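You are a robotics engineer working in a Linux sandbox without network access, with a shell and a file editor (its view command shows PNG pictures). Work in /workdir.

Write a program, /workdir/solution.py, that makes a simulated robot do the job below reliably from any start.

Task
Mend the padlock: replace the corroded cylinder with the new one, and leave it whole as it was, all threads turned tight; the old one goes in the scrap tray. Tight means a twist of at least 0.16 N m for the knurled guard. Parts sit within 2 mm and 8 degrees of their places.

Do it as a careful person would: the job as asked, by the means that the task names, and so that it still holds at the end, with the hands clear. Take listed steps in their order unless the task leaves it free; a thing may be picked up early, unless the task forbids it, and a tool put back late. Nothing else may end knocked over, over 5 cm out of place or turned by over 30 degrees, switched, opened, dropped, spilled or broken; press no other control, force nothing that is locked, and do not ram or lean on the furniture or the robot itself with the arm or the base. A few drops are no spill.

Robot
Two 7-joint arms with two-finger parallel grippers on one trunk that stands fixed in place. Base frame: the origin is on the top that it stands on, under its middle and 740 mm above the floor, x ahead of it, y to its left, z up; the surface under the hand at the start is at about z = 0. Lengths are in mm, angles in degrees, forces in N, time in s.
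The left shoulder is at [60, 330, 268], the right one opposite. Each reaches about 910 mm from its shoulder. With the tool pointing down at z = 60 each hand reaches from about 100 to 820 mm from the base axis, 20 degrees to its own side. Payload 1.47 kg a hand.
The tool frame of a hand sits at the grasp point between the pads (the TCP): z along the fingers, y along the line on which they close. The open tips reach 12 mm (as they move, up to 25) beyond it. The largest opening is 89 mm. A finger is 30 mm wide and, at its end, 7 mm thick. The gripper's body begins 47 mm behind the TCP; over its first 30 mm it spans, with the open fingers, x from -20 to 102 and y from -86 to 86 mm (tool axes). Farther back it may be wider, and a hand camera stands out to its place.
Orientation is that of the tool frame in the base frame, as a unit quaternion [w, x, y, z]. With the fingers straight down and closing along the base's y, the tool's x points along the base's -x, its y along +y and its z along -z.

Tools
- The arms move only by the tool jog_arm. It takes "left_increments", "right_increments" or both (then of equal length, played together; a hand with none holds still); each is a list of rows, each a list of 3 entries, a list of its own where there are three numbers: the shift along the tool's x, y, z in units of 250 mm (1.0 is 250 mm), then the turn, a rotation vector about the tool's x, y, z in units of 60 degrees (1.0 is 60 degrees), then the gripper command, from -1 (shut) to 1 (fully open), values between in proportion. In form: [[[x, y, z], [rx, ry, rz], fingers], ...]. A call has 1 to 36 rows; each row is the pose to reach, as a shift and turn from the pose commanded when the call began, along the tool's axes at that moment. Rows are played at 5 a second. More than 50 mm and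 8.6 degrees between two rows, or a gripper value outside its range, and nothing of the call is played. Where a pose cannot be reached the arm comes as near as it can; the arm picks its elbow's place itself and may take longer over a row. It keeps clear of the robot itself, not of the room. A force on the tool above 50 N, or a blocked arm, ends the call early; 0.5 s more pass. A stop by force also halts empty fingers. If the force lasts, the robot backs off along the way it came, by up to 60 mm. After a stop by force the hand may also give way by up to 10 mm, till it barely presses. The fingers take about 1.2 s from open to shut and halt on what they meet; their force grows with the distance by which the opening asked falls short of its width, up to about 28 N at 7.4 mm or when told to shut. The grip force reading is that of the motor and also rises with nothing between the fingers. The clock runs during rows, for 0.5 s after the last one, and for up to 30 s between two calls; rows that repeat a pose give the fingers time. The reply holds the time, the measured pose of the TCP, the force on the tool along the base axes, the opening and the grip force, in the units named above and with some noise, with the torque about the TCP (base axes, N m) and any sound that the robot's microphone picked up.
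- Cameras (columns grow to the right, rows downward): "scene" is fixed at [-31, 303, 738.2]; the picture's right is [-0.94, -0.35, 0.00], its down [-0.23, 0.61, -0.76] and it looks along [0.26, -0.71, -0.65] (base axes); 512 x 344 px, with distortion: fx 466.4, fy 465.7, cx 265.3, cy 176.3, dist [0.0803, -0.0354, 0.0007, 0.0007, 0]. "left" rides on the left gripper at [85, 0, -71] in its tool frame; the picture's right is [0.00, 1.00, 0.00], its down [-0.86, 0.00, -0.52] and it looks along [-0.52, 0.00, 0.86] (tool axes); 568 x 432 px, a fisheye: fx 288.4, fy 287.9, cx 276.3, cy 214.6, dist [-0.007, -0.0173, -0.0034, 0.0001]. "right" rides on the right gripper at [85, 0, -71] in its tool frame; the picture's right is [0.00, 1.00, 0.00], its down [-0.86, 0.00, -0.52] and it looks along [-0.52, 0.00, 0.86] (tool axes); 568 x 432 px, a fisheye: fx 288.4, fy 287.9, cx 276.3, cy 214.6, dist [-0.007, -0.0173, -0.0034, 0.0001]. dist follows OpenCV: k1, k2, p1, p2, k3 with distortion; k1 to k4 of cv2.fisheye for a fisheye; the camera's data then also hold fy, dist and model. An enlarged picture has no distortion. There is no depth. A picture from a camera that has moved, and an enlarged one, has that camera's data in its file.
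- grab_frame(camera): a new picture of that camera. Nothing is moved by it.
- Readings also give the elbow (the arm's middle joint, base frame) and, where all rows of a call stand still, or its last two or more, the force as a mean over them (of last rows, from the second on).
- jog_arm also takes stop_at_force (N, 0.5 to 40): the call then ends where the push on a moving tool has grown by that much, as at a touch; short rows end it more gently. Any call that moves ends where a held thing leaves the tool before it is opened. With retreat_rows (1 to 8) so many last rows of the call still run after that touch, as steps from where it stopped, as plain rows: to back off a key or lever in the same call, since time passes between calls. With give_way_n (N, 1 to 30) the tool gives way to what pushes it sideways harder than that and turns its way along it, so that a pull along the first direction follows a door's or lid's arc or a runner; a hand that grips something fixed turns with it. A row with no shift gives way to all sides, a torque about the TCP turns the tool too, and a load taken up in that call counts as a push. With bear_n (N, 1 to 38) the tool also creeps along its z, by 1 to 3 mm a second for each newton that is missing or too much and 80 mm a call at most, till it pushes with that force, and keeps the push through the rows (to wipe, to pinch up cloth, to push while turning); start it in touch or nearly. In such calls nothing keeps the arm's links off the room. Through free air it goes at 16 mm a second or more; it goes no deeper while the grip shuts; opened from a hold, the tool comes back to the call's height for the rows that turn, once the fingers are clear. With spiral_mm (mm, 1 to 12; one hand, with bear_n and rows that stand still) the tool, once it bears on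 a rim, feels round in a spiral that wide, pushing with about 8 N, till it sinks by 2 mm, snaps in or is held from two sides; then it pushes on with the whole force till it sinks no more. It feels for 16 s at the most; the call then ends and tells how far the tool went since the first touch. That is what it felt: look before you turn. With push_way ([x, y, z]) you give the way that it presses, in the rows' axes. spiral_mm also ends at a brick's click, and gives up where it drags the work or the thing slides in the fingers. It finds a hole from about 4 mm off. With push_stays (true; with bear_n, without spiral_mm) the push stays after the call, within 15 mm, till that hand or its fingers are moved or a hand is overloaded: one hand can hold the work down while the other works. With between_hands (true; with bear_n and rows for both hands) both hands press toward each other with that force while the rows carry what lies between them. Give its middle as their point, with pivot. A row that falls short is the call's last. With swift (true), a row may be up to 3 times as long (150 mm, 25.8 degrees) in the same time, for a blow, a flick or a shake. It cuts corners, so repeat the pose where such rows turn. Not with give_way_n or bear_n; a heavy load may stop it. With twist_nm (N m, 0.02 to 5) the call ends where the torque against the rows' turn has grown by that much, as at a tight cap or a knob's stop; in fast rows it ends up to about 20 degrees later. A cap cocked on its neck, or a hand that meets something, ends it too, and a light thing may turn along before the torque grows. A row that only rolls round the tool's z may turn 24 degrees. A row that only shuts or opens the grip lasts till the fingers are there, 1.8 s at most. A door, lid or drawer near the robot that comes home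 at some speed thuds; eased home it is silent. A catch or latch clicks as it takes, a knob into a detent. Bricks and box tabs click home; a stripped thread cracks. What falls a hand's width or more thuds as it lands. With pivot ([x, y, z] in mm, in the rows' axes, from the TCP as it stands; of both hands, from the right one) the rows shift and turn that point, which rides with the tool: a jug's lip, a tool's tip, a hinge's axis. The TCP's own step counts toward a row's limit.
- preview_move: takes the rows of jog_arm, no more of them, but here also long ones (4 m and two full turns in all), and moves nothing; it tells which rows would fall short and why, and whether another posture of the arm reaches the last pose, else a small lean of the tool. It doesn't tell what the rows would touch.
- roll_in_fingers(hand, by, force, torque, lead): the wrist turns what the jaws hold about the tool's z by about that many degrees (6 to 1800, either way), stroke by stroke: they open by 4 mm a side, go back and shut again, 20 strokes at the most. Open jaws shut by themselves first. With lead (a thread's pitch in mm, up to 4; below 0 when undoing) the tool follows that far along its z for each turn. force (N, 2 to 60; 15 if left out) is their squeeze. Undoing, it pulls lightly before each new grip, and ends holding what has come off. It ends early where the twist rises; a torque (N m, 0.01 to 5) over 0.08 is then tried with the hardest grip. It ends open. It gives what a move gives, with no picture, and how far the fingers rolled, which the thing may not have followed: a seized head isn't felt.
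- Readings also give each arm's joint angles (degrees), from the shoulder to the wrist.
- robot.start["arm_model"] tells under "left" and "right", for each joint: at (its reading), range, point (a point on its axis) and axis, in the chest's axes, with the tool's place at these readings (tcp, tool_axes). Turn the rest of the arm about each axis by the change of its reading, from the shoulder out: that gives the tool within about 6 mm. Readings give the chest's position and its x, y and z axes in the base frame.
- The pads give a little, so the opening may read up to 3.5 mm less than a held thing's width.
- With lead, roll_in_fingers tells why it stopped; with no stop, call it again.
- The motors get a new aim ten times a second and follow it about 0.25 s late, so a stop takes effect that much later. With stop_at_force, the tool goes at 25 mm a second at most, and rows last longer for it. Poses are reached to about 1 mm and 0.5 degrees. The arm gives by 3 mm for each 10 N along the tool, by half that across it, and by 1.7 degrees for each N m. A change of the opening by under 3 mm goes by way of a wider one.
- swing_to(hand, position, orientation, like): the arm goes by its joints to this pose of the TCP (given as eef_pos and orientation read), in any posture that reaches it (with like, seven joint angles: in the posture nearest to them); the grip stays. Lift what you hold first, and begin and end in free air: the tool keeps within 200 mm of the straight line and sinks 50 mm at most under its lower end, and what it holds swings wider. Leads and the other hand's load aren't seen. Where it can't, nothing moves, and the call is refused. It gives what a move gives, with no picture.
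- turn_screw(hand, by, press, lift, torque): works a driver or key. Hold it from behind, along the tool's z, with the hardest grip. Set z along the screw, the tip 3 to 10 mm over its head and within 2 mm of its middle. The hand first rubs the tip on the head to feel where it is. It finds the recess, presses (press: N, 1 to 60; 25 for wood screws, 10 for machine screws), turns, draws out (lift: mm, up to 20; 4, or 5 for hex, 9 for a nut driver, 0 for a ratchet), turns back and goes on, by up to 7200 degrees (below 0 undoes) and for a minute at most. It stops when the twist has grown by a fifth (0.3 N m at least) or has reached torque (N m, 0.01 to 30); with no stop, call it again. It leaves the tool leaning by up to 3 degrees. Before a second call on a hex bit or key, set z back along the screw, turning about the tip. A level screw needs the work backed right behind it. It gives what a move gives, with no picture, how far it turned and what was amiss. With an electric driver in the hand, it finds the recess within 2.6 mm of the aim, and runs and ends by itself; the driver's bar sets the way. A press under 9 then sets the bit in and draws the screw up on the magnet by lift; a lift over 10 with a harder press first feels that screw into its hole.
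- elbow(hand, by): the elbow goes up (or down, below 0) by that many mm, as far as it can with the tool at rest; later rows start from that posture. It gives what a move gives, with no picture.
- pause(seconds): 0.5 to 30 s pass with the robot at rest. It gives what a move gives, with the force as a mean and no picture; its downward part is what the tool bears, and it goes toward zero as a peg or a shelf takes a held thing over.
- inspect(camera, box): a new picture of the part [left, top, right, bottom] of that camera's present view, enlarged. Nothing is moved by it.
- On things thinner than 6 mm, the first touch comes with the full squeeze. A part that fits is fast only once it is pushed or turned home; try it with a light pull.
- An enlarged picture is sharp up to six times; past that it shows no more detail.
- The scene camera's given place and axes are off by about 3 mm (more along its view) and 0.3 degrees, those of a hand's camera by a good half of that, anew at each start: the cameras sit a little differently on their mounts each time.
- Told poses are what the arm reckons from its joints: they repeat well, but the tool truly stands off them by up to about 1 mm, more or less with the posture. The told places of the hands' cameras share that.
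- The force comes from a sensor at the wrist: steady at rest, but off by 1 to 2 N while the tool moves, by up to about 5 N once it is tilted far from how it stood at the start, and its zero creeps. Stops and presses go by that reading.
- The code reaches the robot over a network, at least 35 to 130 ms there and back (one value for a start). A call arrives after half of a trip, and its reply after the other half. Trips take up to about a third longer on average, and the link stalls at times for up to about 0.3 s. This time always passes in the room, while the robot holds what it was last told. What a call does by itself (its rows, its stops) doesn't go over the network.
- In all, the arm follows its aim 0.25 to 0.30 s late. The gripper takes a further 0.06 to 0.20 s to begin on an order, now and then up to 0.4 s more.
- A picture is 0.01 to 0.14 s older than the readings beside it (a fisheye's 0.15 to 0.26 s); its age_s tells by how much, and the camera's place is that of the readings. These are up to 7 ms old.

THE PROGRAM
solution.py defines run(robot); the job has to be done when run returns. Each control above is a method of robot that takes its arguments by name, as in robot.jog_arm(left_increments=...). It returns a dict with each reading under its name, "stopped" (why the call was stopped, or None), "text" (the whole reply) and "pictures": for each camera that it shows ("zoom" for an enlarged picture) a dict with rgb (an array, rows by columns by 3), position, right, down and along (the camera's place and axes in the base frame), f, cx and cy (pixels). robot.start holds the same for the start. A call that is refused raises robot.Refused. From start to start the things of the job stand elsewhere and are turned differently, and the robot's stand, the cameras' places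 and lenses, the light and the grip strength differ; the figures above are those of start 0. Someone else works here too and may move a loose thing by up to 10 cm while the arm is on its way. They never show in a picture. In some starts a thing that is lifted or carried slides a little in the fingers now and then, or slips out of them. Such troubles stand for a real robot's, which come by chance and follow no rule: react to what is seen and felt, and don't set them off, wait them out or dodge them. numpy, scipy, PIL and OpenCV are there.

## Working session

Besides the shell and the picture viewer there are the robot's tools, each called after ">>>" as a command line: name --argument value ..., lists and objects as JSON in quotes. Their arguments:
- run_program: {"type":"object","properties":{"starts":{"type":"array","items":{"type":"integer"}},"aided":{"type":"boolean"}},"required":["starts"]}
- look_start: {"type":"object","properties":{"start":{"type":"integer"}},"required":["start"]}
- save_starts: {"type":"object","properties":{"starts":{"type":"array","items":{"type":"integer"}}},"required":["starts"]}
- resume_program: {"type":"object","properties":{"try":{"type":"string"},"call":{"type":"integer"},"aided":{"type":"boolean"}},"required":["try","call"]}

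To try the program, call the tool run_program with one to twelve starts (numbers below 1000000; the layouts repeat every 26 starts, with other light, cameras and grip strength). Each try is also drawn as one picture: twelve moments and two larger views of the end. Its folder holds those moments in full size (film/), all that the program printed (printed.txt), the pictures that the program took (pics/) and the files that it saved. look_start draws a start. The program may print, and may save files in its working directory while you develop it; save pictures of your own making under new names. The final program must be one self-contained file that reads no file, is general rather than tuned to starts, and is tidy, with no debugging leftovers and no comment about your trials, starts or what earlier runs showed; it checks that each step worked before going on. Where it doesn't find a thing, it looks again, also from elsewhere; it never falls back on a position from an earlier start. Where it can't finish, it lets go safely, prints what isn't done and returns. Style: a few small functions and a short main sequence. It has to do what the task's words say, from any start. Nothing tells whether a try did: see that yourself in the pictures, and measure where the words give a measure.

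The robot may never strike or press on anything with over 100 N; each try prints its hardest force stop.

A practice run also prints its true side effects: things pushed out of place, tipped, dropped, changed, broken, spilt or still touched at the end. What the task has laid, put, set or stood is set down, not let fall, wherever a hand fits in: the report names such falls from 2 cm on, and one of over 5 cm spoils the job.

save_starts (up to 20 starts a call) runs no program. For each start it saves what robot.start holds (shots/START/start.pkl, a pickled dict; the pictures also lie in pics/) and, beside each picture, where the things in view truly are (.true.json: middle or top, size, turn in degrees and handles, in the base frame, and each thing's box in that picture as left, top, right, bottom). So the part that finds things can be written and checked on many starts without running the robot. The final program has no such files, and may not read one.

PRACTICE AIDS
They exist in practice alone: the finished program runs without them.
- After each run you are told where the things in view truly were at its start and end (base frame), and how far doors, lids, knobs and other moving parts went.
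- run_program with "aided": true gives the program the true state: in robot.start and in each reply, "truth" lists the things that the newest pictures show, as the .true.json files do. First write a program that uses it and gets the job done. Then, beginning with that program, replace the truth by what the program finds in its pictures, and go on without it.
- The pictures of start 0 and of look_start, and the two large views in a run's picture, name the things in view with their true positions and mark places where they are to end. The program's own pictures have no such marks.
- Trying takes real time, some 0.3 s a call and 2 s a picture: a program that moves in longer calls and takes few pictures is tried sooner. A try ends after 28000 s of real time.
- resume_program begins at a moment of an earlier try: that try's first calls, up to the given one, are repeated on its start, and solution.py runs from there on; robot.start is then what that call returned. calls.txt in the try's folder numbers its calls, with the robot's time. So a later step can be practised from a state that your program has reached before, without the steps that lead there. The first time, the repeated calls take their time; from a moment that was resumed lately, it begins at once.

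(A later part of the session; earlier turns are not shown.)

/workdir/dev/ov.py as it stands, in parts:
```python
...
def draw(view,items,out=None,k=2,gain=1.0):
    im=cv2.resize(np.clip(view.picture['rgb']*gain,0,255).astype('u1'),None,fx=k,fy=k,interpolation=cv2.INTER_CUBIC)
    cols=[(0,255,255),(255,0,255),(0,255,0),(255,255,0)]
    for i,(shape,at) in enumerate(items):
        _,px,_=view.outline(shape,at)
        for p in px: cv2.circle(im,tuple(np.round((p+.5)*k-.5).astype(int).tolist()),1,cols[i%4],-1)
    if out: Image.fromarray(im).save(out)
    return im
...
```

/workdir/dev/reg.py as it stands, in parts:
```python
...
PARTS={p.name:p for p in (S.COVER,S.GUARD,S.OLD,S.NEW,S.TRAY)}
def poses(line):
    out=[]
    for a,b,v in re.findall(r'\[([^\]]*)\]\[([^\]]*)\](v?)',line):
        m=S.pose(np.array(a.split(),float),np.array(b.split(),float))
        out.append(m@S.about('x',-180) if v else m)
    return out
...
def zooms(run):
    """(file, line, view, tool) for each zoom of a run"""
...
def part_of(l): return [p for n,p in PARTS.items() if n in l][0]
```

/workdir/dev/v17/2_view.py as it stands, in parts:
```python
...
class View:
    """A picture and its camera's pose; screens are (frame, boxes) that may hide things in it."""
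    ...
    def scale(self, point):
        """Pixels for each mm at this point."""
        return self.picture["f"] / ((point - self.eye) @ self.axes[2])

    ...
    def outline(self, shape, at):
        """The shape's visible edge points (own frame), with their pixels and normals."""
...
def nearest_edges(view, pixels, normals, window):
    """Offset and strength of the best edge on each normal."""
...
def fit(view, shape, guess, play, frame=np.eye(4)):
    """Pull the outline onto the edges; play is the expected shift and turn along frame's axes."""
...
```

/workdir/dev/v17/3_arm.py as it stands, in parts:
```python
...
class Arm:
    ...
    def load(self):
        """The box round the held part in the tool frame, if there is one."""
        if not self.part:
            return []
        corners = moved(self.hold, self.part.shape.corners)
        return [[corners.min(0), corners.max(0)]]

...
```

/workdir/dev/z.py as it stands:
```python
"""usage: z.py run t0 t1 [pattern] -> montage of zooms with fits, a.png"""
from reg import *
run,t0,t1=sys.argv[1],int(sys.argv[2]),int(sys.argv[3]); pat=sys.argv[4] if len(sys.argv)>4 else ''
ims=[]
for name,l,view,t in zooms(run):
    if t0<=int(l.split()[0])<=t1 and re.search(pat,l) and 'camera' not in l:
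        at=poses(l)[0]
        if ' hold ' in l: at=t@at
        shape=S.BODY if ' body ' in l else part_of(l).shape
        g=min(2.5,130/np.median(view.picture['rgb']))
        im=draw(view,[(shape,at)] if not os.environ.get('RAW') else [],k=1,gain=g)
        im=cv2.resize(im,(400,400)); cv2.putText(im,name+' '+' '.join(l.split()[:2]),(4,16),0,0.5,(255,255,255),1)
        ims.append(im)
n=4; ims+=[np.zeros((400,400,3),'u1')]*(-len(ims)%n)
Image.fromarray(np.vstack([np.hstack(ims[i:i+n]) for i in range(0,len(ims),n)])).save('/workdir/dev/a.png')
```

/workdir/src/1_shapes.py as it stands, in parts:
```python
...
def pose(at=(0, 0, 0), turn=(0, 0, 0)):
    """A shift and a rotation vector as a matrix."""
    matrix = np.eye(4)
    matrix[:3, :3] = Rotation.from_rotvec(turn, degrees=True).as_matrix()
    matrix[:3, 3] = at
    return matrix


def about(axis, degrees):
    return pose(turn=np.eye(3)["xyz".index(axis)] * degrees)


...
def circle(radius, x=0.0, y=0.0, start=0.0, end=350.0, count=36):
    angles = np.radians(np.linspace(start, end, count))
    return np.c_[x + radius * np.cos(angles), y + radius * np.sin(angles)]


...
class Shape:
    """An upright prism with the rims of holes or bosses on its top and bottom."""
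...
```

View /workdir/dev/a.png

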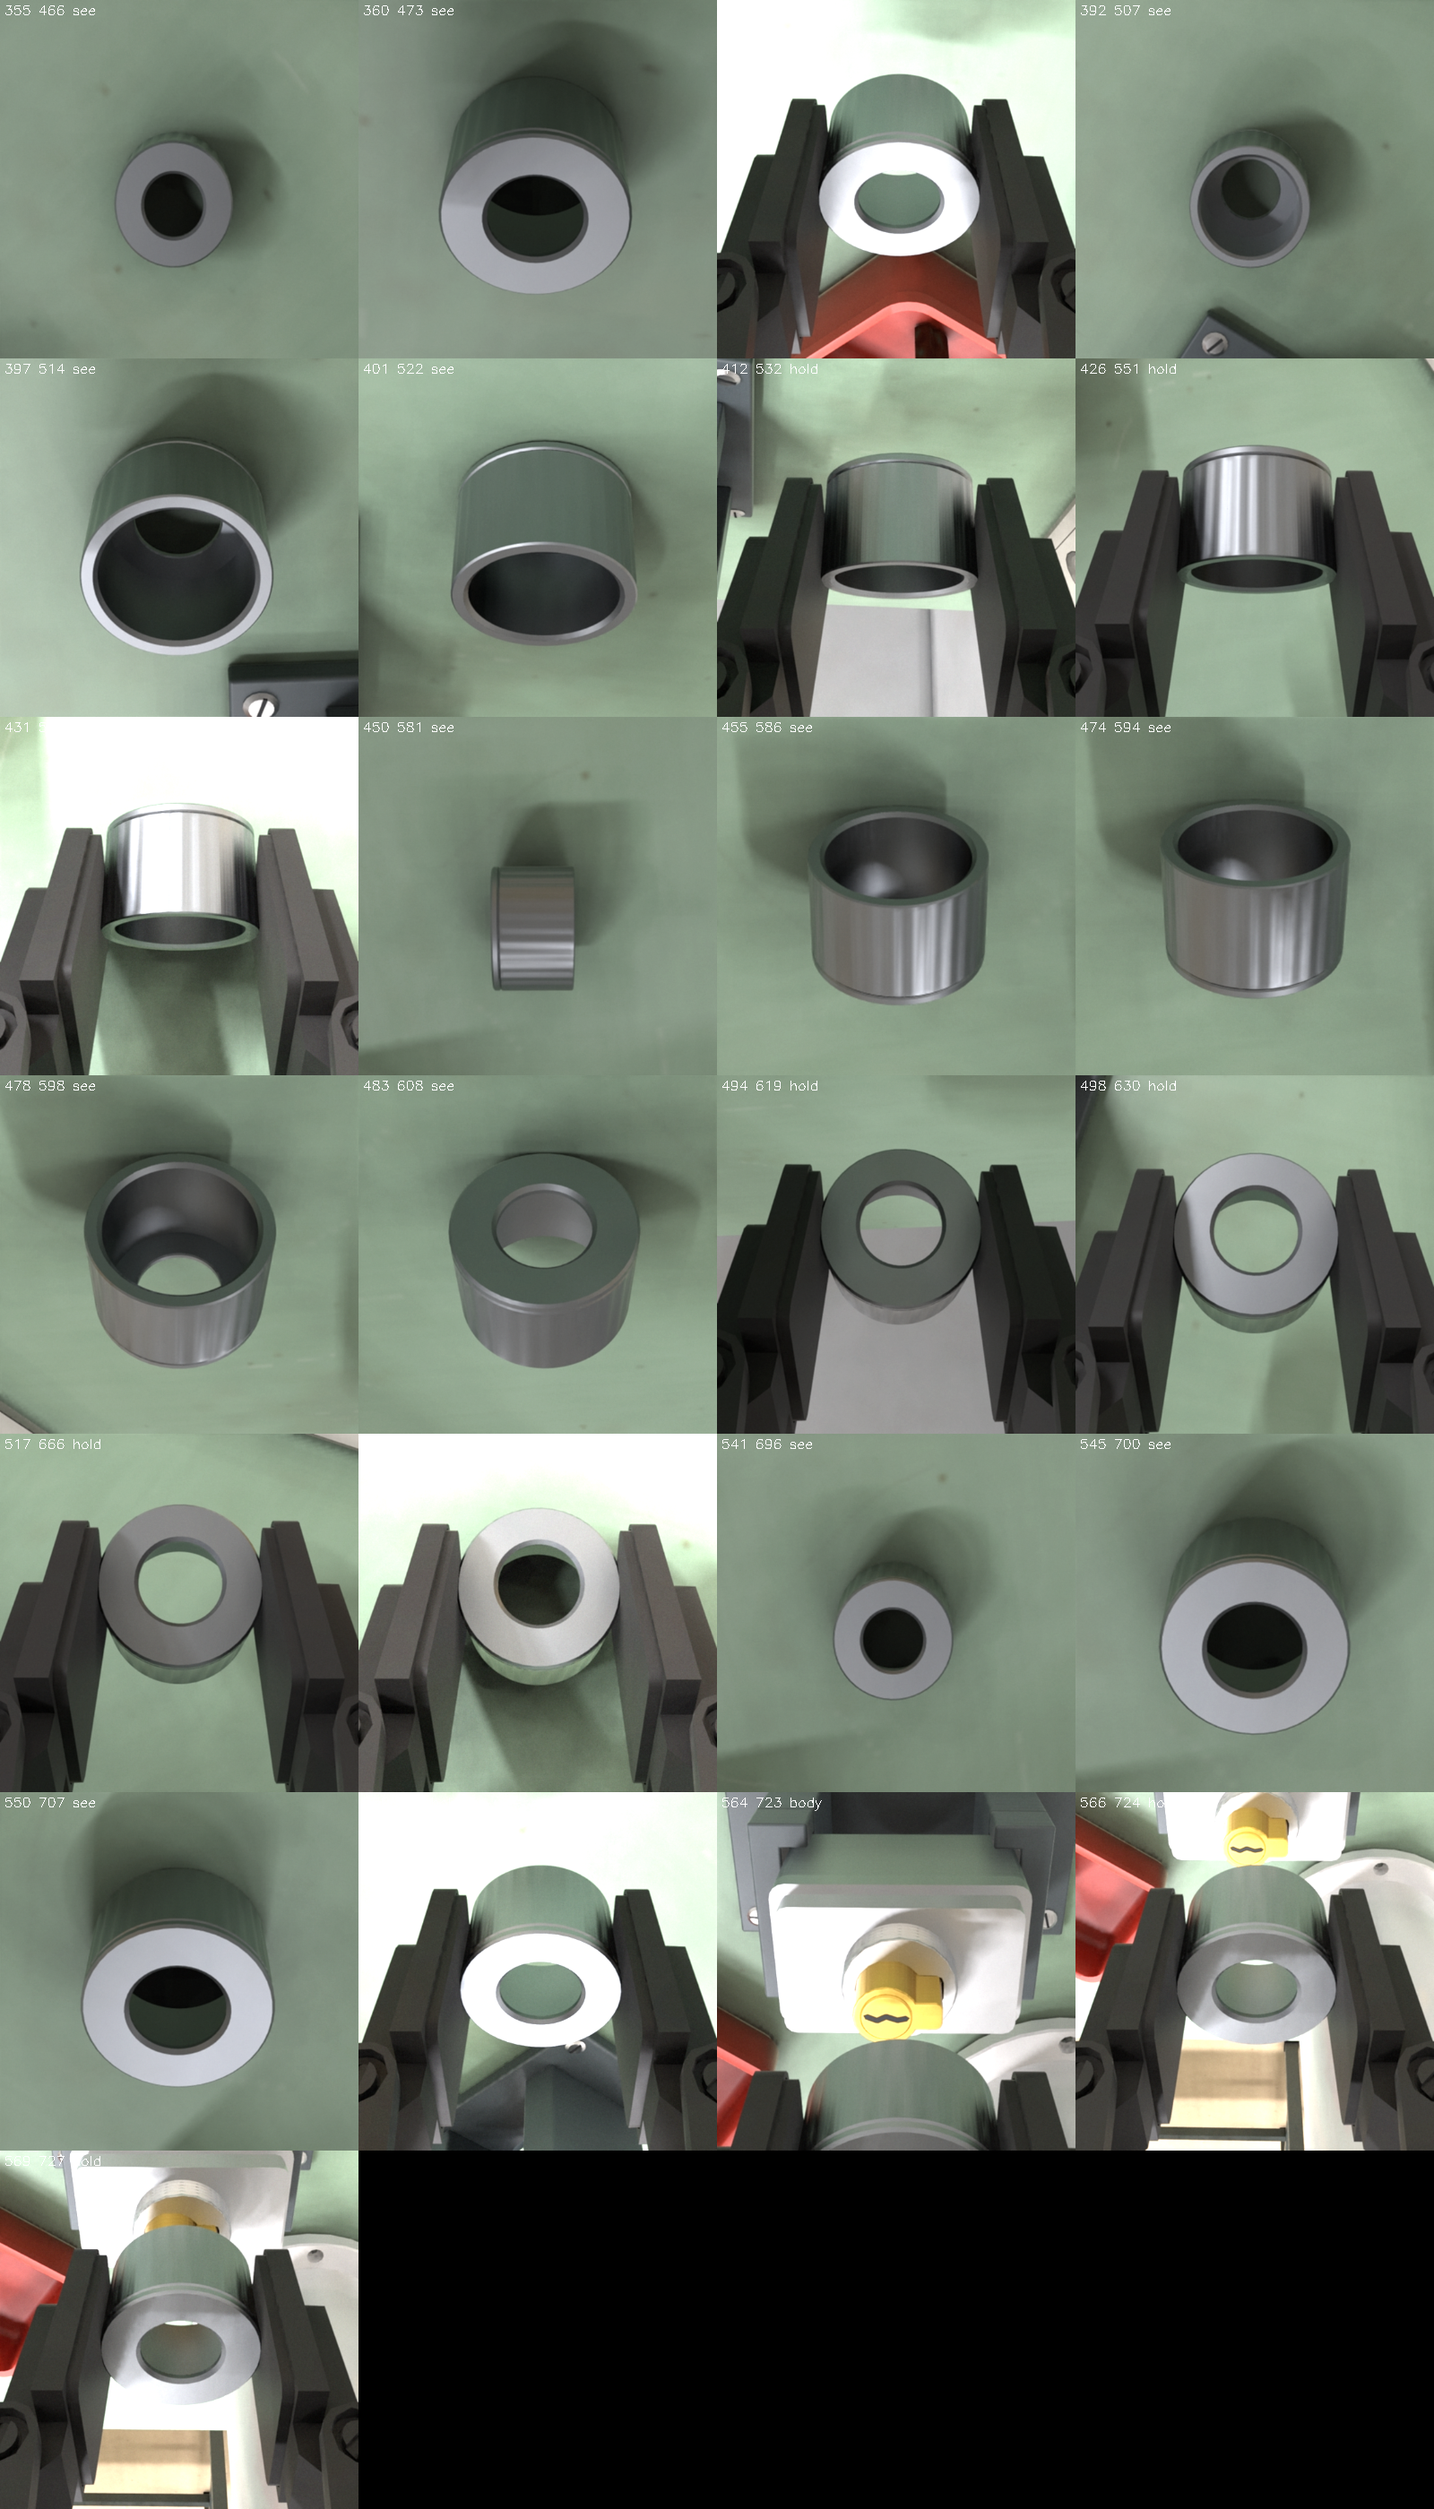

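```bash
cd /workdir/dev && cat > t11.py <<'E'
from reg import *
data=[]
for run in ('020_start13','020_start11','020_start1','020_start2','020_start4'):
  for name,l,view,t in zooms(run):
    if ' see knurled' in l:
        at=poses(l)[0]
        if at[2,3]>50: continue
        tm=int(l.split()[0])
        truth=None
        if run=='020_start13':
            if tm in(507,514,522): at=at@S.about('x',180) if at[2,2]>0 else at
            elif tm in (581,586,594,598,608):
                if (at[:3,2]@[0,1,0])<0: at=at@S.about('x',180)
        data.append((run,tm,view,at))
def ev(ro,rt,rb,extra=False):
    sh=S.Shape(S.circle(ro),-11.5,11.5,above=[(S.circle(rt),11.5)],below=[(S.circle(rb),-11.5)])
    out=[]
    for run,tm,view,at in data:
        a=S.fit(view,sh,at,S.RESTING); a=S.fit(view,sh,a.at,S.RESTING); b=S.fit(view,sh,a.at@S.about('x',180),S.RESTING)
        out.append(f"{tm}:{a.share:.2f}/{b.share:.2f}:{a.dots*(a.share-.35)-b.dots*(b.share-.35):.0f}")
    print(ro,rt,rb,' '.join(out))
for rb in (13.3,13.6,13.9,14.1,14.3,14.5): ev(16.9,9.45,rb)
for ro in (16.5,16.7,17.0): ev(ro,9.45,14.2)
E
python3 t11.py
```

```text
16.9 9.45 13.3 466:0.71/0.47:37 473:0.86/0.53:49 507:0.57/0.66:-7 514:0.69/0.68:15 522:0.71/0.70:14 581:0.77/0.78:-1 586:0.68/0.65:18 594:0.59/0.64:0 598:0.71/0.72:12 608:0.87/0.54:49 696:0.60/0.29:54 700:0.76/0.47:45 707:0.70/0.40:50 466:0.60/0.40:32 470:0.68/0.49:28 477:0.71/0.42:47 475:0.68/0.49:26 482:0.82/0.44:62 453:0.65/0.35:52 457:0.82/0.42:65 463:0.84/0.51:50 386:0.56/0.00:9 390:0.34/0.30:9 396:0.41/0.40:-1 399:0.30/0.26:11 404:0.37/0.36:1 409:0.50/0.41:13 416:0.45/0.38:11 421:0.45/0.46:-4 428:0.28/0.25:11 452:0.54/0.37:16 456:0.68/0.46:34 462:0.79/0.50:46
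16.9 9.45 13.6 466:0.71/0.47:37 473:0.86/0.53:49 507:0.61/0.64:4 514:0.69/0.67:18 522:0.68/0.70:9 581:0.77/0.78:-1 586:0.59/0.67:-6 594:0.53/0.61:-7 598:0.72/0.69:17 608:0.87/0.54:49 696:0.60/0.29:54 700:0.76/0.47:45 707:0.70/0.40:50 466:0.60/0.40:32 470:0.68/0.49:28 477:0.71/0.42:47 475:0.68/0.49:26 482:0.82/0.44:63 453:0.65/0.35:52 457:0.82/0.42:65 463:0.84/0.51:50 386:0.56/0.00:9 390:0.34/0.33:3 396:0.41/0.38:3 399:0.30/0.24:14 404:0.37/0.36:1 409:0.50/0.40:15 416:0.45/0.42:2 421:0.45/0.44:-1 428:0.28/0.23:15 452:0.54/0.40:13 456:0.68/0.49:28 462:0.79/0.50:46
16.9 9.45 13.9 466:0.71/0.47:37 473:0.86/0.53:49 507:0.67/0.66:12 514:0.58/0.65:-4 522:0.77/0.70:27 581:0.77/0.78:-1 586:0.55/0.65:-9 594:0.56/0.59:1 598:0.69/0.69:12 608:0.87/0.54:49 696:0.60/0.29:54 700:0.76/0.47:45 707:0.70/0.40:50 466:0.60/0.40:32 470:0.68/0.49:28 477:0.71/0.42:47 475:0.68/0.49:26 482:0.82/0.43:64 453:0.65/0.35:52 457:0.82/0.42:65 463:0.84/0.51:50 386:0.51/0.00:7 390:0.34/0.34:2 396:0.41/0.38:5 399:0.30/0.23:17 404:0.37/0.36:1 409:0.50/0.43:10 416:0.45/0.46:-6 421:0.45/0.42:3 428:0.28/0.27:6 452:0.54/0.42:11 456:0.68/0.46:34 462:0.79/0.50:46
16.9 9.45 14.1 466:0.71/0.47:37 473:0.86/0.53:49 507:0.66/0.65:11 514:0.52/0.67:-19 522:0.75/0.70:21 581:0.77/0.78:-1 586:0.50/0.65:-20 594:0.57/0.57:7 598:0.72/0.72:13 608:0.87/0.54:49 696:0.60/0.29:54 700:0.76/0.47:45 707:0.70/0.40:50 466:0.60/0.40:32 470:0.68/0.49:28 477:0.71/0.42:47 475:0.68/0.49:26 482:0.82/0.45:61 453:0.65/0.35:52 457:0.82/0.42:65 463:0.84/0.51:50 386:0.51/0.00:7 390:0.34/0.34:1 396:0.41/0.37:7 399:0.30/0.24:15 404:0.37/0.36:1 409:0.50/0.47:1 416:0.45/0.47:-7 421:0.45/0.46:-4 428:0.28/0.27:6 452:0.54/0.41:12 456:0.68/0.47:32 462:0.79/0.50:44
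16.9 9.45 14.3 466:0.71/0.46:38 473:0.86/0.53:49 507:0.66/0.68:8 514:0.53/0.67:-15 522:0.71/0.70:14 581:0.77/0.78:-1 586:0.58/0.69:-11 594:0.54/0.54:6 598:0.73/0.70:18 608:0.87/0.54:50 696:0.60/0.29:54 700:0.76/0.47:45 707:0.70/0.40:50 466:0.60/0.40:32 470:0.68/0.49:28 477:0.71/0.42:47 475:0.68/0.48:27 482:0.82/0.44:63 453:0.65/0.35:52 457:0.82/0.42:65 463:0.84/0.51:50 386:0.45/0.00:5 390:0.34/0.31:8 396:0.41/0.37:6 399:0.30/0.23:17 404:0.37/0.36:1 409:0.50/0.47:2 416:0.45/0.44:-1 421:0.45/0.43:1 428:0.28/0.24:13 452:0.54/0.39:13 456:0.68/0.47:32 462:0.79/0.50:44
16.9 9.45 14.5 466:0.71/0.46:38 473:0.86/0.54:48 507:0.67/0.65:14 514:0.62/0.67:1 522:0.70/0.70:12 581:0.77/0.78:-1 586:0.74/0.70:20 594:0.69/0.65:19 598:0.78/0.67:33 608:0.87/0.55:48 696:0.60/0.31:51 700:0.76/0.47:45 707:0.70/0.39:51 466:0.60/0.40:33 470:0.68/0.49:28 477:0.71/0.42:47 475:0.68/0.48:27 482:0.82/0.44:62 453:0.65/0.35:51 457:0.82/0.44:61 463:0.84/0.51:50 386:0.46/0.00:5 390:0.34/0.31:7 396:0.41/0.38:5 399:0.30/0.23:16 404:0.37/0.36:1 409:0.50/0.49:-2 416:0.45/0.44:-2 421:0.45/0.43:2 428:0.28/0.24:12 452:0.54/0.40:12 456:0.68/0.49:29 462:0.79/0.49:48
16.5 9.45 14.2 466:0.67/0.41:42 473:0.73/0.45:44 507:0.57/0.49:21 514:0.52/0.47:15 522:0.50/0.41:19 581:0.78/0.78:0 586:0.58/0.45:29 594:0.66/0.40:54 598:0.78/0.66:34 608:0.76/0.52:35 696:0.77/0.45:52 700:0.69/0.41:47 707:0.70/0.39:51 466:0.75/0.44:50 470:0.68/0.39:48 477:0.70/0.41:48 475:0.61/0.40:33 482:0.74/0.45:46 453:0.82/0.48:54 457:0.69/0.39:49 463:0.74/0.45:45 386:0.48/0.00:6 390:0.28/0.29:-0 396:0.40/0.38:2 399:0.30/0.25:12 404:0.37/0.37:0 409:0.52/0.47:4 416:0.41/0.43:-6 421:0.47/0.41:7 428:0.32/0.23:20 452:0.58/0.40:17 456:0.51/0.32:34 462:0.71/0.40:50
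16.7 9.45 14.2 466:0.70/0.50:28 473:0.74/0.48:41 507:0.62/0.67:0 514:0.50/0.60:-11 522:0.63/0.67:3 581:0.66/0.66:0 586:0.48/0.49:2 594:0.58/0.43:34 598:0.72/0.65:25 608:0.81/0.53:41 696:0.73/0.42:50 700:0.71/0.44:43 707:0.70/0.39:50 466:0.69/0.42:44 470:0.68/0.41:45 477:0.70/0.40:49 475:0.71/0.54:22 482:0.74/0.44:48 453:0.77/0.48:44 457:0.69/0.40:47 463:0.74/0.46:44 386:0.41/0.00:3 390:0.31/0.33:-1 396:0.42/0.38:5 399:0.30/0.22:18 404:0.36/0.37:-1 409:0.49/0.48:-2 416:0.42/0.45:-9 421:0.41/0.43:-5 428:0.24/0.27:-2 452:0.51/0.38:12 456:0.68/0.46:33 462:0.70/0.41:47
17.0 9.45 14.2 466:0.67/0.46:32 473:0.85/0.50:55 507:0.56/0.65:-8 514:0.58/0.67:-8 522:0.75/0.70:23 581:0.85/0.85:0 586:0.59/0.72:-14 594:0.55/0.64:-8 598:0.64/0.71:-3 608:0.81/0.57:34 696:0.32/0.29:8 700:0.61/0.35:44 707:0.75/0.38:61 466:0.41/0.25:31 470:0.69/0.49:31 477:0.78/0.47:49 475:0.65/0.47:26 482:0.67/0.47:30 453:0.39/0.28:21 457:0.65/0.39:43 463:0.86/0.53:50 386:0.45/0.00:5 390:0.33/0.29:10 396:0.41/0.37:7 399:0.30/0.22:20 404:0.41/0.40:1 409:0.47/0.48:-5 416:0.40/0.41:-3 421:0.42/0.45:-8 428:0.23/0.25:2 452:0.52/0.44:7 456:0.58/0.36:38 462:0.72/0.42:49
```

```bash
cd /workdir && grep -v "stroke\| pull " runs/020_start4/log.txt | cut -c1-150 | awk '$1>=365 && $1<=465'; for r in runs/020_*; do echo $r $(grep -c " see " $r/log.txt) $(grep -c "RE-AIMED" $r/log.txt) low: $(awk '/ see /{for(i=1;i<=NF;i++) if($i=="flipped" && $(i-2)<0.62) printf "%s:%s:%s ", $1,$4,$(i-2)} / hold /{if($(NF-1)<0.66) printf "%s:hold:%s ", $1,$(NF-1)} / body /{if($(NF-1)<0.62) printf "%s:body:%s ", $1,$(NF-1)}' $r/log.txt); done; cd dev;  python3 z.py 020_start4 380 465
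```

```text
367 see new cylinder [ 197.9 -260.2  103.2][  0.   -0.  -90.2] 0.78 92 flipped 0.8 56
380 option 2 0 [ 233.4 -136.2  280. ][-0.  -0.  48.2]v [260.   48.2 280.    0.   -0. ] 317.71 True
386 see knurled guard [360.9  -7.8  16.8][ 13.7 120.4 120.4] 0.56 45 flipped 0.0 0
386 option 7 7.34 [374.4  50.6 146.8][-0.  -0.  77.1]v [493.7  50.4 146.8  26.6  -0. ] 436.22 True
390 see knurled guard [358.9  -9.1  16.8][ 34.9 106.5 106.5] 0.32 172 flipped 0.33 208
390 option 2 0 [ 308.9 -254.8  280. ][-0.  -0.  16.8]v [260.   16.8 280.    0.   -0. ] 317.71 True
396 see knurled guard [ 304.3 -259.7   16.9][87.9 22.8 22.8] 0.33 172 flipped 0.38 208
396 option 2 0 [ 313.6 -272.9  280. ][-0.  -0.  12.7]v [260.   12.7 280.    0.   -0. ] 317.71 True
399 see knurled guard [ 359.6 -251.3   16.8][66.7 73.5 73.2] 0.26 174 flipped 0.19 210
399 option 2 0 [ 37.3 -71.  280. ][-0. -0. 95.]v [260.  95. 280.   0.  -0.] 317.71 True
404 see knurled guard [-23.9  17.6  16.9][90.   2.9  2.9] 0.38 102 flipped 0.36 102
404 option 7 7.34 [-27.8  77.5 146.9][-0.  -0.  93.7]v [416.8 102.2 146.9  -8.4  -0. ] 363.31 False
404 option 7 10.34 [-27.8  77.5 206.9][-0.  -0.  93.7]v [416.8 102.2 206.9  -8.4  -0. ] 388.21 False
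404 option 7 13.5 [-20.  -42.3 146.9][ -0.    0.  -86.3]v [298.6 105.5 146.9 168.2  -0. ] 255.76 False
404 option 7 14.34 [-27.8  77.5 286.9][-0.  -0.  93.7]v [416.8 102.2 286.9  -8.4  -0. ] 432.26 False
404 option 7 16.5 [-20.  -42.3 206.9][ -0.    0.  -86.3]v [298.6 105.5 206.9 168.2  -0. ] 290.03 False
404 option 7 20.5 [-20.  -42.3 286.9][ -0.    0.  -86.3]v [298.6 105.5 286.9 168.2  -0. ] 346.79 False
404 option 7 100 [ 38.  -69.8 280.9][ 0.3  0.4 94.8]v [261.1  94.8 280.9  -0.1   0.1] 319.32 True
409 see knurled guard [-25.8  23.7  16.8][90.   4.4  4.4] 0.47 174 flipped 0.4 210
409 option 2 0 [ 302.8 -422.9  280. ][ -0.    0.  -20.9]v [260.  -20.9 280.    0.   -0. ] 317.71 True
416 see knurled guard [ 334.3 -421.7   16.8][48.2 95.  94.9] 0.41 174 flipped 0.43 210
416 option 7 7.39 [ 382.7 -386.2  146.8][-0.  -0.  36.1]v [327.5  -9.9 146.8  46.   -0. ] 281.23 True
421 see knurled guard [ 332.1 -421.7   16.7][ 22.7 115.  115.1] 0.44 172 flipped 0.45 208
421 option 2 0 [  42.6 -130.8  280. ][-0. -0. 95.]v [200.  95. 280.   0.  -0.] 287.15 True
428 see knurled guard [ -31.  -320.7   16.8][ 19.5 117.  117. ] 0.22 37 flipped 0.2 51
444 option 2 0 [ 236.8 -139.4  280. ][-0.  -0.  47.2]v [260.   47.2 280.    0.   -0. ] 317.71 True
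452 see knurled guard [347.7 -11.2  11.6][-0.1  0.1 13.7] 0.55 98 flipped 0.41 112
452 option 10 7.08 [347.7 -11.2 141.6][-0.  -0.  47.9]v [429.5  47.9 141.6   0.   -0. ] 373.47 True
456 see knurled guard [347.9 -11.6  11.6][ 0.1 -0.1  7.7] 0.65 170 flipped 0.46 206
458 option 136 0.0 [347.9 -11.6  29.5][ 0.1 -0.1  7.7]v [429.2  47.9  29.5 -40.2  -0.1] 352.79 True
462 see knurled guard [347.8 -11.3  11. ][ 0.1 -0.1 -1.1] 0.74 170 flipped 0.42 206
runs/020_start1 19 0 low: 740:body:0.5
runs/020_start10 19 0 low:
runs/020_start11 20 0 low: 466:guard:0.58 722:body:0.57
runs/020_start13 30 0 low: 557:hold:0.65 594:guard:0.49 696:guard:0.55 962:body:0.59
runs/020_start14 22 0 low: 26:cover:0.49 744:body:0.5
runs/020_start15 27 0 low: 452:cylinder:0.4
runs/020_start16 17 0 low: 304:cylinder:0.45 643:body:0.52
runs/020_start17 20 0 low: 457:guard:0.49
runs/020_start2 20 0 low: 453:guard:0.58
runs/020_start24 21 0 low: 25:cover:0.47 28:cover:0.26 710:body:0.55
runs/020_start4 30 0 low: 386:guard:0.56 390:guard:0.32 396:guard:0.33 399:guard:0.26 404:guard:0.38 409:guard:0.47 416:guard:0.41 421:guard:0.44 428:guard:0.22 452:guard:0.55 685:cover:0.22
runs/020_start7 19 0 low: 689:body:0.55
```

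View /workdir/dev/a.png

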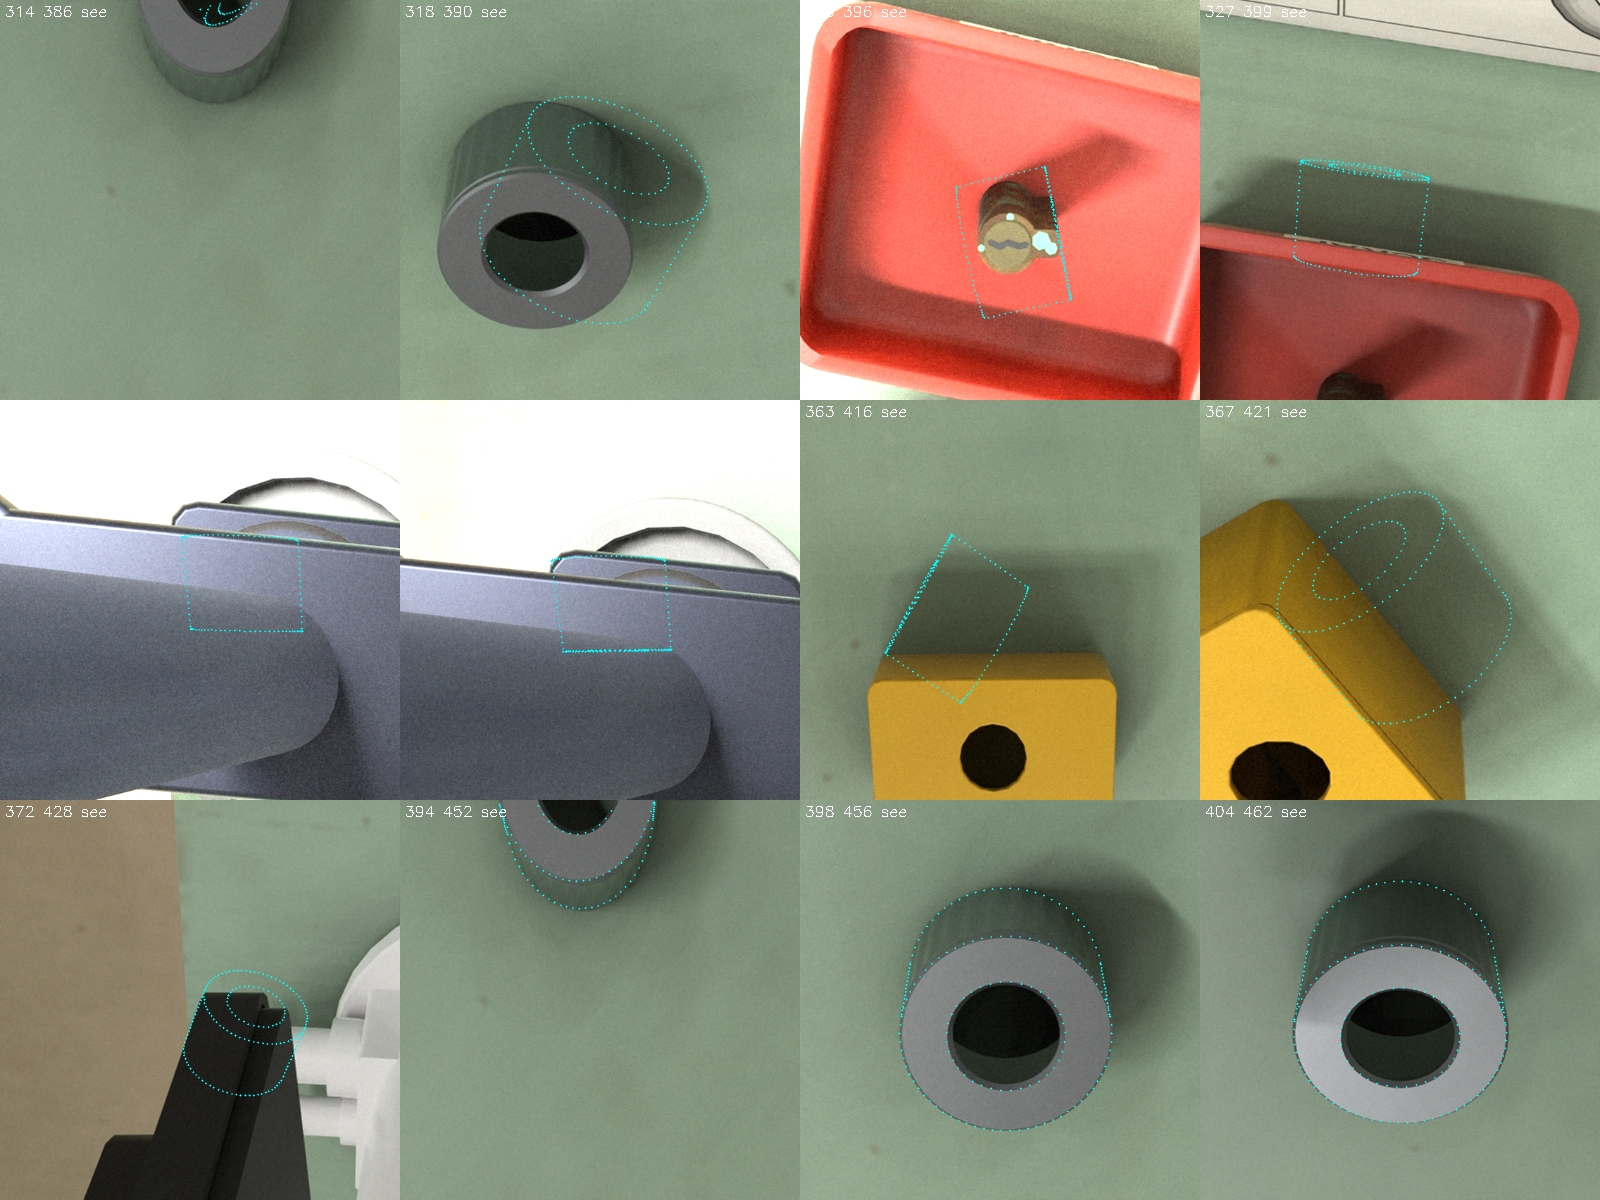

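```bash
cd /workdir && grep "set down\|grasp" runs/020_start4/log.txt | cut -c1-150; head -8 runs/020_start24/log.txt | cut -c1-150; head -6 runs/020_start14/log.txt | cut -c1-150; awk '$1>=440 && $1<=480' runs/020_start17/log.txt | cut -c1-150; awk '$1>=670 && $1<=720' runs/020_start4/log.txt | cut -c1-150
```

```text
52 grasp weather cover [ 198.2 -260.1  123.1][ 0.1  0.2 -0.1]v 64.0 64.0 [-0.2 -0.3  0.1] 27.5
75 set down weather cover [ 300.8 -420.1   16.7][   0.1    0.  -110.5] True -0.34
240 set down knurled guard [348.4 -11.7  11.9][  0.2  -0.2 -42.2] True 0.34
274 grasp corroded cylinder [ 197.4 -259.8  134.8][ 0.1  0.  -0.1]v 19.9 19.96 [ 0.2 -0.9  0.2] 28.1
291 set down corroded cylinder [ 309.8 -258.9   21.2][ -0.4   0.4 -73.8] True 0.16
333 grasp new cylinder [149.6 -71.7  40.8][-0.   0.1 73.9]v 19.9 19.96 [ 0.1 -0.4 -0.1] 28.1
467 grasp knurled guard [347.7 -11.7  28.8][ 0.2 -0.1 13.9]v 33.6 33.67 [ 0.1 -0.5  0. ] 28.2
720 grasp weather cover [ 243.8 -423.    29.9][  0.1  -0.2 -21.2]v 64.0 64.0 [ 0.2 -0.2  0.3] 27.3
8 camera [-2.   0.9 -1.3] 0.98
25 see weather cover [ 197.5 -405.   108.7][  0.1  -0.1 -89.8] 0.47 251 flipped 0.37 343
28 see weather cover [ 225.8 -395.3  108.9][ -0.  -0. -54.] 0.26 272 flipped 0.21 364
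52 see weather cover [ 197.9 -410.2  109.4][ -0.    0.  -90.2] 0.84 251 flipped 0.48 343
72 see weather cover [ 198.  -410.4  109.4][ -0.7   0.7 -90. ] 0.89 251 flipped 0.59 343
79 grasp weather cover [ 197.5 -410.5  122.7][ 0.1  0.  -0.5]v 64.0 64.0 [-0.8  1.4 -0. ] 26.9
84 hold weather cover [-0.1 -0.1 13.5][ 0.3  0.4 89.9]v change [-0.1 -0.6 -0.2][ 0.5  0.1 -0.1] 0.77 64.0
84 option 400 -15.87 [  83.9 -564.2   30.5][  0.3   0.4 -84.1]v [235.4 -84.2  30.5   0.    0.5] 161.72 True
8 camera [-2.   2.   2.7] 0.95
26 see weather cover [ 197.6 -403.7  108.7][  0.1  -0.1 -89.8] 0.49 251 flipped 0.35 343
51 see weather cover [ 197.4 -409.8  109. ][  0.1  -0.1 -89.8] 0.79 251 flipped 0.5 343
71 see weather cover [ 197.5 -409.9  109.2][  0.2  -0.2 -89.8] 0.9 251 flipped 0.57 343
79 grasp weather cover [ 197.9 -409.9  121.5][ 0.  -0.1  0.2]v 64.0 64.0 [0.4 0.1 0.3] 27.8
84 hold weather cover [-0.5 -0.1 12.1][ 0.2  0.2 90.1]v change [-0.1 -0.1  0.2][ 0.4  0.  -0.1] 0.78 64.0
451 option 2 0 [ 236.6 -520.9  280. ][ -0.    0.  -47.2]v [260.  -47.2 280.   -0.   -0. ] 317.71 True
457 see knurled guard [ 253. -541.   11.][-0.  -0.   0.9] 0.49 168 flipped 0.3 204
457 option 10 7.05 [ 253. -541.  141.][-0.   0.  -2.6]v [286.  -47.6 141.   45.   -0. ] 241.86 True
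461 see knurled guard [ 252.4 -540.7   10.5][-0.1 -0.2  1.6] 0.7 170 flipped 0.35 204
463 option 112 0.0 [ 252.4 -540.7   28.4][  0.1  -0.2 -88.4]v [285.3 -47.6  28.4 -40.8  -0.1] 208.68 True
469 see knurled guard [ 252.4 -540.9   12.2][-0.   0.   5.4] 0.78 170 flipped 0.58 206
477 grasp knurled guard [ 252.7 -540.7   30.2][  0.   -0.3 -84.6]v 33.6 33.67 [-0.3 -0.5  0.4] 27.8
479 hold knurled guard [-0.6  0.1 18.2][ -0.9   0.9 -90.5]v change [-0.1  0.7 -0.1][-1.3 -0.1  0.5] 0.88 33.6
674 option 2 0 [ 303.4 -421.4  280. ][ -0.    0.  -20.6]v [260.  -20.6 280.    0.   -0. ] 317.71 True
678 see weather cover [ 301.3 -419.2   16.8][-0.  -0.  69.6] 0.94 251 flipped 0.63 343
680 option 53 0.0 [ 301.3 -419.2   29.7][  0.   -0.  -20.4]v [257.2 -20.3  29.7  -0.1  -0. ] 181.33 True
685 see weather cover [ 297.2 -425.4   17. ][-0.   0.  24.7] 0.22 273 flipped 0.18 365
685 TROUBLE the weather cover is not where it was expected
700 option 2 0 [ 244.6 -423.5  280. ][ -0.    0.  -26.9]v [206.9 -26.9 280.    0.   -0. ] 290.2 True
705 see weather cover [ 244.4 -422.4   16.7][-0. -0. 69.] 0.95 251 flipped 0.61 343
707 option 48 1.94 [ 244.4 -422.4   29.6][ -0.   -0.1 -21. ]v [206.2 -26.6  29.6   5.6  -0.1] 130.29 True
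712 see weather cover [ 244.2 -423.1   17. ][-0.1 -0.1 69.1] 0.94 251 flipped 0.6 343
720 grasp weather cover [ 243.8 -423.    29.9][  0.1  -0.2 -21.2]v 64.0 64.0 [ 0.2 -0.2  0.3] 27.3
```

```bash
cd /workdir/dev && cat > mkset.py <<'E'
from reg import *
out=[]
bad={('020_start4',t) for t in (386,390,396,399,404,409,416,421,428,685)}|{('020_start24',25),('020_start24',28),('020_start14',26),('020_start15',452)}
for run in sorted(os.path.basename(r) for r in glob.glob('/workdir/runs/0[12]*') if os.path.basename(r)[:3] in('018','020')):
    body=None
    for name,l,view,t in zooms(run):
        if 'camera' in l: continue
        at=poses(l)[0]; tm=int(l.split()[0]); kind=l.split()[1]
        if kind=='hold': at=t@at
        if kind=='see' and 'cover' in l and at[2,3]>100 and body is None and (run,tm) not in bad: body=S.pose((*at[:2,3],100),(0,0,-90))
        if kind=='see' and body is not None: view.screens.append((body,S.BODY_SCREEN))
        if kind=='body': continue
        if kind=='see':
            w=l.split(); sh,d,_,sh2,d2=w[-5:]
            if float(d2)*(float(sh2)-.35)>float(d)*(float(sh)-.35)+3: at=at@S.about('x',180)
        out.append(dict(run=run,tm=tm,kind=kind,part=part_of(l).name,at=at,tool=t,bad=(run,tm) in bad,pic=view.picture,cam=np.vstack([np.c_[view.axes.T,view.eye],[0,0,0,1]]),screens=view.screens))
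pickle.dump(out,open('set.pkl','wb')); print(len(out))
E
python3 mkset.py; cat > t12.py <<'E'
from reg import *
D=pickle.load(open('set.pkl','rb'))
G=S.Shape(S.circle(16.7),-11.5,11.5,above=[(S.circle(9.3),11.5)],below=[(S.circle(14.4),-11.5)])
rows=[]
for d in D:
    view=S.View(d['pic'],d['cam'],d['screens']); part=PARTS[d['part']]; sh=G if part is S.GUARD else part.shape
    f=S.fit(view,sh,d['at'],S.RESTING if d['kind']=='see' and d['at'][2,3]<50 else S.SEATED if d['kind']=='see' else S.HELD,d['tool'] if d['kind']=='hold' else np.eye(4))
    if not f.dots: continue
    _,px,n=view.outline(sh,f.at); sc=view.scale(f.at[:3,3])
    o,s=S.nearest_edges(view,px,n,max(4,1.2*sc))
    gy,gx=np.gradient(view.image,axis=(0,1)); noise=np.median(np.sqrt((gx**2).sum(2)))
    rows.append((d['run'],d['tm'],d['kind'],d['part'],d['bad'],sc,noise,o,s))
pickle.dump(rows,open('rows.pkl','wb'))
E
python3 t12.py; cat > t13.py <<'E'
import pickle,numpy as np
rows=pickle.load(open('rows.pkl','rb'))
print('noise',np.percentile([r[6] for r in rows],[0,10,50,90,100]).round(2),'scale',np.percentile([r[5] for r in rows],[0,10,50,90,100]).round(1))
for tol in (0.3,0.4,0.5):
  for name,thr in (('2',lambda n:2),('3',lambda n:3),('2n',lambda n:2*n),('3n',lambda n:3*n),('1+1.5n',lambda n:1+1.5*n)):
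    sh=np.array([((r[8]>thr(r[6]))&(abs(r[7])<max(1,tol*r[5]))).mean() for r in rows]); bad=np.array([r[4] for r in rows])
    txt=''
    for p in ('cover','guard','corroded','new','tray'):
        m=np.array([p in r[3] for r in rows])&~bad
        txt+=f" {p} {np.sort(sh[m])[:3].round(2)}"
    print(tol,name,'bad',np.sort(sh[bad])[::-1][:5].round(2),txt)
E
python3 t13.py
```

```text
666
noise [0.21 0.4  0.62 0.93 1.24] scale [ 2.6  4.3  7.  10.1 11.7]
0.3 2 bad [0.81 0.51 0.49 0.48 0.47]  cover [0.68 0.7  0.71] guard [0.37 0.42 0.53] corroded [0.55 0.6  0.68] new [0.71 0.72 0.72] tray [0.5 0.6 0.6]
0.3 3 bad [0.8  0.47 0.47 0.44 0.31]  cover [0.67 0.7  0.7 ] guard [0.35 0.41 0.53] corroded [0.48 0.57 0.67] new [0.71 0.72 0.72] tray [0.48 0.58 0.6 ]
0.3 2n bad [0.81 0.53 0.53 0.51 0.51]  cover [0.68 0.7  0.72] guard [0.46 0.51 0.54] corroded [0.57 0.66 0.68] new [0.71 0.72 0.72] tray [0.51 0.6  0.61]
0.3 3n bad [0.81 0.51 0.49 0.48 0.39]  cover [0.68 0.7  0.72] guard [0.38 0.48 0.53] corroded [0.52 0.6  0.68] new [0.71 0.72 0.72] tray [0.5  0.59 0.6 ]
0.3 1+1.5n bad [0.81 0.51 0.48 0.48 0.43]  cover [0.68 0.7  0.72] guard [0.37 0.43 0.53] corroded [0.54 0.6  0.68] new [0.71 0.72 0.72] tray [0.5  0.59 0.6 ]
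0.4 2 bad [0.83 0.6  0.55 0.51 0.51]  cover [0.77 0.77 0.77] guard [0.41 0.55 0.59] corroded [0.61 0.73 0.79] new [0.77 0.78 0.79] tray [0.61 0.63 0.65]
0.4 3 bad [0.82 0.53 0.51 0.49 0.34]  cover [0.76 0.77 0.77] guard [0.4  0.53 0.59] corroded [0.53 0.69 0.77] new [0.77 0.78 0.79] tray [0.59 0.63 0.64]
0.4 2n bad [0.83 0.62 0.58 0.57 0.56]  cover [0.77 0.77 0.77] guard [0.52 0.6  0.64] corroded [0.63 0.79 0.79] new [0.77 0.78 0.79] tray [0.62 0.65 0.66]
0.4 3n bad [0.83 0.6  0.53 0.51 0.45]  cover [0.77 0.77 0.77] guard [0.43 0.59 0.61] corroded [0.58 0.73 0.79] new [0.77 0.78 0.79] tray [0.61 0.64 0.66]
0.4 1+1.5n bad [0.83 0.6  0.51 0.51 0.48]  cover [0.77 0.77 0.77] guard [0.41 0.56 0.59] corroded [0.6  0.73 0.79] new [0.77 0.78 0.79] tray [0.61 0.63 0.65]
0.5 2 bad [0.83 0.69 0.61 0.58 0.54]  cover [0.81 0.82 0.82] guard [0.46 0.65 0.69] corroded [0.64 0.77 0.82] new [0.8  0.82 0.82] tray [0.69 0.69 0.72]
0.5 3 bad [0.83 0.6  0.51 0.51 0.39]  cover [0.77 0.8  0.81] guard [0.44 0.62 0.67] corroded [0.54 0.73 0.8 ] new [0.8  0.82 0.82] tray [0.67 0.67 0.71]
0.5 2n bad [0.83 0.73 0.66 0.64 0.6 ]  cover [0.81 0.82 0.82] guard [0.59 0.7  0.71] corroded [0.67 0.82 0.83] new [0.8  0.82 0.83] tray [0.7  0.72 0.74]
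0.5 3n bad [0.83 0.69 0.55 0.53 0.53]  cover [0.81 0.82 0.82] guard [0.48 0.69 0.71] corroded [0.61 0.77 0.82] new [0.8  0.82 0.82] tray [0.69 0.69 0.73]
0.5 1+1.5n bad [0.83 0.69 0.55 0.53 0.53]  cover [0.81 0.82 0.82] guard [0.46 0.67 0.69] corroded [0.63 0.77 0.82] new [0.8  0.82 0.82] tray [0.69 0.69 0.72]
```

```bash
cd /workdir/dev && cat > t13.py <<'E'
import pickle,numpy as np
rows=pickle.load(open('rows.pkl','rb'))
f=lambda r,tol,thr:((r[8]>thr)&(abs(r[7])<max(1,tol*r[5]))).mean()
for r in sorted(rows,key=lambda r:(r[4],f(r,.45,2.5))):
    if r[4] or f(r,.45,2.5)<0.74: print(*r[:5],round(r[5],1),round(r[6],2),len(r[7]),*[round(f(r,t,h),2) for t,h in ((.3,2),(.45,2),(.45,2.5),(.45,3),(.45,4))])
E
python3 t13.py
```

```text
018_start9 572 see knurled guard False 6.1 0.5 164 0.37 0.45 0.43 0.43 0.43
018_start9 306 see corroded cylinder False 9.9 0.83 101 0.55 0.62 0.59 0.53 0.5
020_start13 594 see knurled guard False 8.5 0.36 170 0.42 0.62 0.61 0.59 0.56
020_start17 304 see scrap tray False 3.1 0.75 565 0.5 0.65 0.64 0.62 0.62
020_start4 452 see knurled guard False 6.5 0.66 100 0.53 0.65 0.65 0.65 0.65
020_start13 304 see scrap tray False 3.1 0.51 577 0.6 0.66 0.65 0.65 0.65
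020_start17 293 see scrap tray False 3.2 0.75 565 0.6 0.68 0.66 0.66 0.65
020_start13 586 see knurled guard False 8.2 0.35 210 0.57 0.68 0.67 0.65 0.63
020_start13 315 see scrap tray False 3.0 0.52 577 0.6 0.68 0.68 0.68 0.67
020_start13 522 see knurled guard False 8.4 0.33 206 0.65 0.7 0.69 0.68 0.67
020_start24 318 see scrap tray False 3.1 0.64 561 0.67 0.71 0.7 0.7 0.7
020_start17 461 see knurled guard False 8.4 0.49 170 0.66 0.7 0.7 0.69 0.68
020_start1 305 see scrap tray False 3.1 0.66 577 0.62 0.72 0.71 0.7 0.69
020_start11 470 see knurled guard False 8.5 0.48 170 0.67 0.72 0.71 0.7 0.69
020_start13 581 see knurled guard False 5.5 0.28 98 0.65 0.71 0.71 0.71 0.7
020_start16 391 see knurled guard False 5.5 0.37 168 0.61 0.73 0.71 0.71 0.68
020_start13 507 see knurled guard False 5.5 0.31 170 0.67 0.72 0.72 0.71 0.69
020_start16 304 see corroded cylinder False 10.0 0.59 101 0.6 0.75 0.72 0.71 0.68
020_start24 329 see scrap tray False 3.0 0.62 561 0.68 0.73 0.73 0.73 0.73
020_start1 475 see knurled guard False 5.1 0.39 162 0.66 0.73 0.73 0.73 0.73
020_start13 707 see knurled guard False 8.5 0.31 168 0.7 0.74 0.73 0.72 0.71
018_start8 296 see scrap tray False 3.1 0.92 561 0.7 0.74 0.74 0.72 0.7
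018_start8 307 see scrap tray False 3.0 0.92 561 0.7 0.75 0.74 0.73 0.72
018_start9 581 see knurled guard False 8.5 0.62 168 0.6 0.74 0.74 0.74 0.71
020_start4 685 see weather cover True 5.6 0.78 273 0.22 0.28 0.2 0.15 0.08
020_start4 428 see knurled guard True 4.4 0.73 172 0.26 0.34 0.26 0.22 0.18
020_start24 28 see weather cover True 4.6 0.51 272 0.25 0.31 0.28 0.26 0.25
020_start4 390 see knurled guard True 8.1 0.79 172 0.3 0.43 0.3 0.2 0.15
020_start4 404 see knurled guard True 4.7 0.96 102 0.37 0.44 0.31 0.28 0.27
020_start4 399 see knurled guard True 5.3 0.9 174 0.29 0.39 0.32 0.32 0.29
020_start4 421 see knurled guard True 8.1 0.93 208 0.38 0.5 0.38 0.22 0.12
020_start4 396 see knurled guard True 5.5 1.16 208 0.37 0.46 0.39 0.28 0.24
020_start4 416 see knurled guard True 5.4 0.8 210 0.43 0.51 0.44 0.34 0.21
020_start4 409 see knurled guard True 4.6 0.89 174 0.49 0.6 0.45 0.36 0.23
020_start14 26 see weather cover True 4.6 0.55 251 0.47 0.51 0.5 0.5 0.49
020_start24 25 see weather cover True 4.7 0.5 251 0.48 0.51 0.51 0.51 0.5
020_start4 386 see knurled guard True 6.8 0.68 45 0.51 0.64 0.62 0.56 0.49
020_start15 452 see new cylinder True 5.4 0.52 103 0.81 0.83 0.83 0.83 0.83
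```

```bash
cd /workdir/dev && cat > t14.py <<'E'
from reg import *
D=pickle.load(open('set.pkl','rb'))
want=[('018_start9',572),('018_start9',306),('020_start17',304),('020_start13',304),('020_start13',594),('020_start16',304)]
ims=[]
for d in D:
    if (d['run'],d['tm']) in want and d['kind']=='see':
        view=S.View(d['pic'],d['cam'],d['screens']); sh=PARTS[d['part']].shape
        im=draw(view,[(sh,d['at'])],k=1,gain=min(2.5,120/np.median(view.picture['rgb'])))
        ims.append(cv2.resize(im,(560,560)))
Image.fromarray(np.vstack([np.hstack(ims[:3]),np.hstack(ims[3:6])])).save('a.png')
E
python3 t14.py
```

```text
(no output)
```

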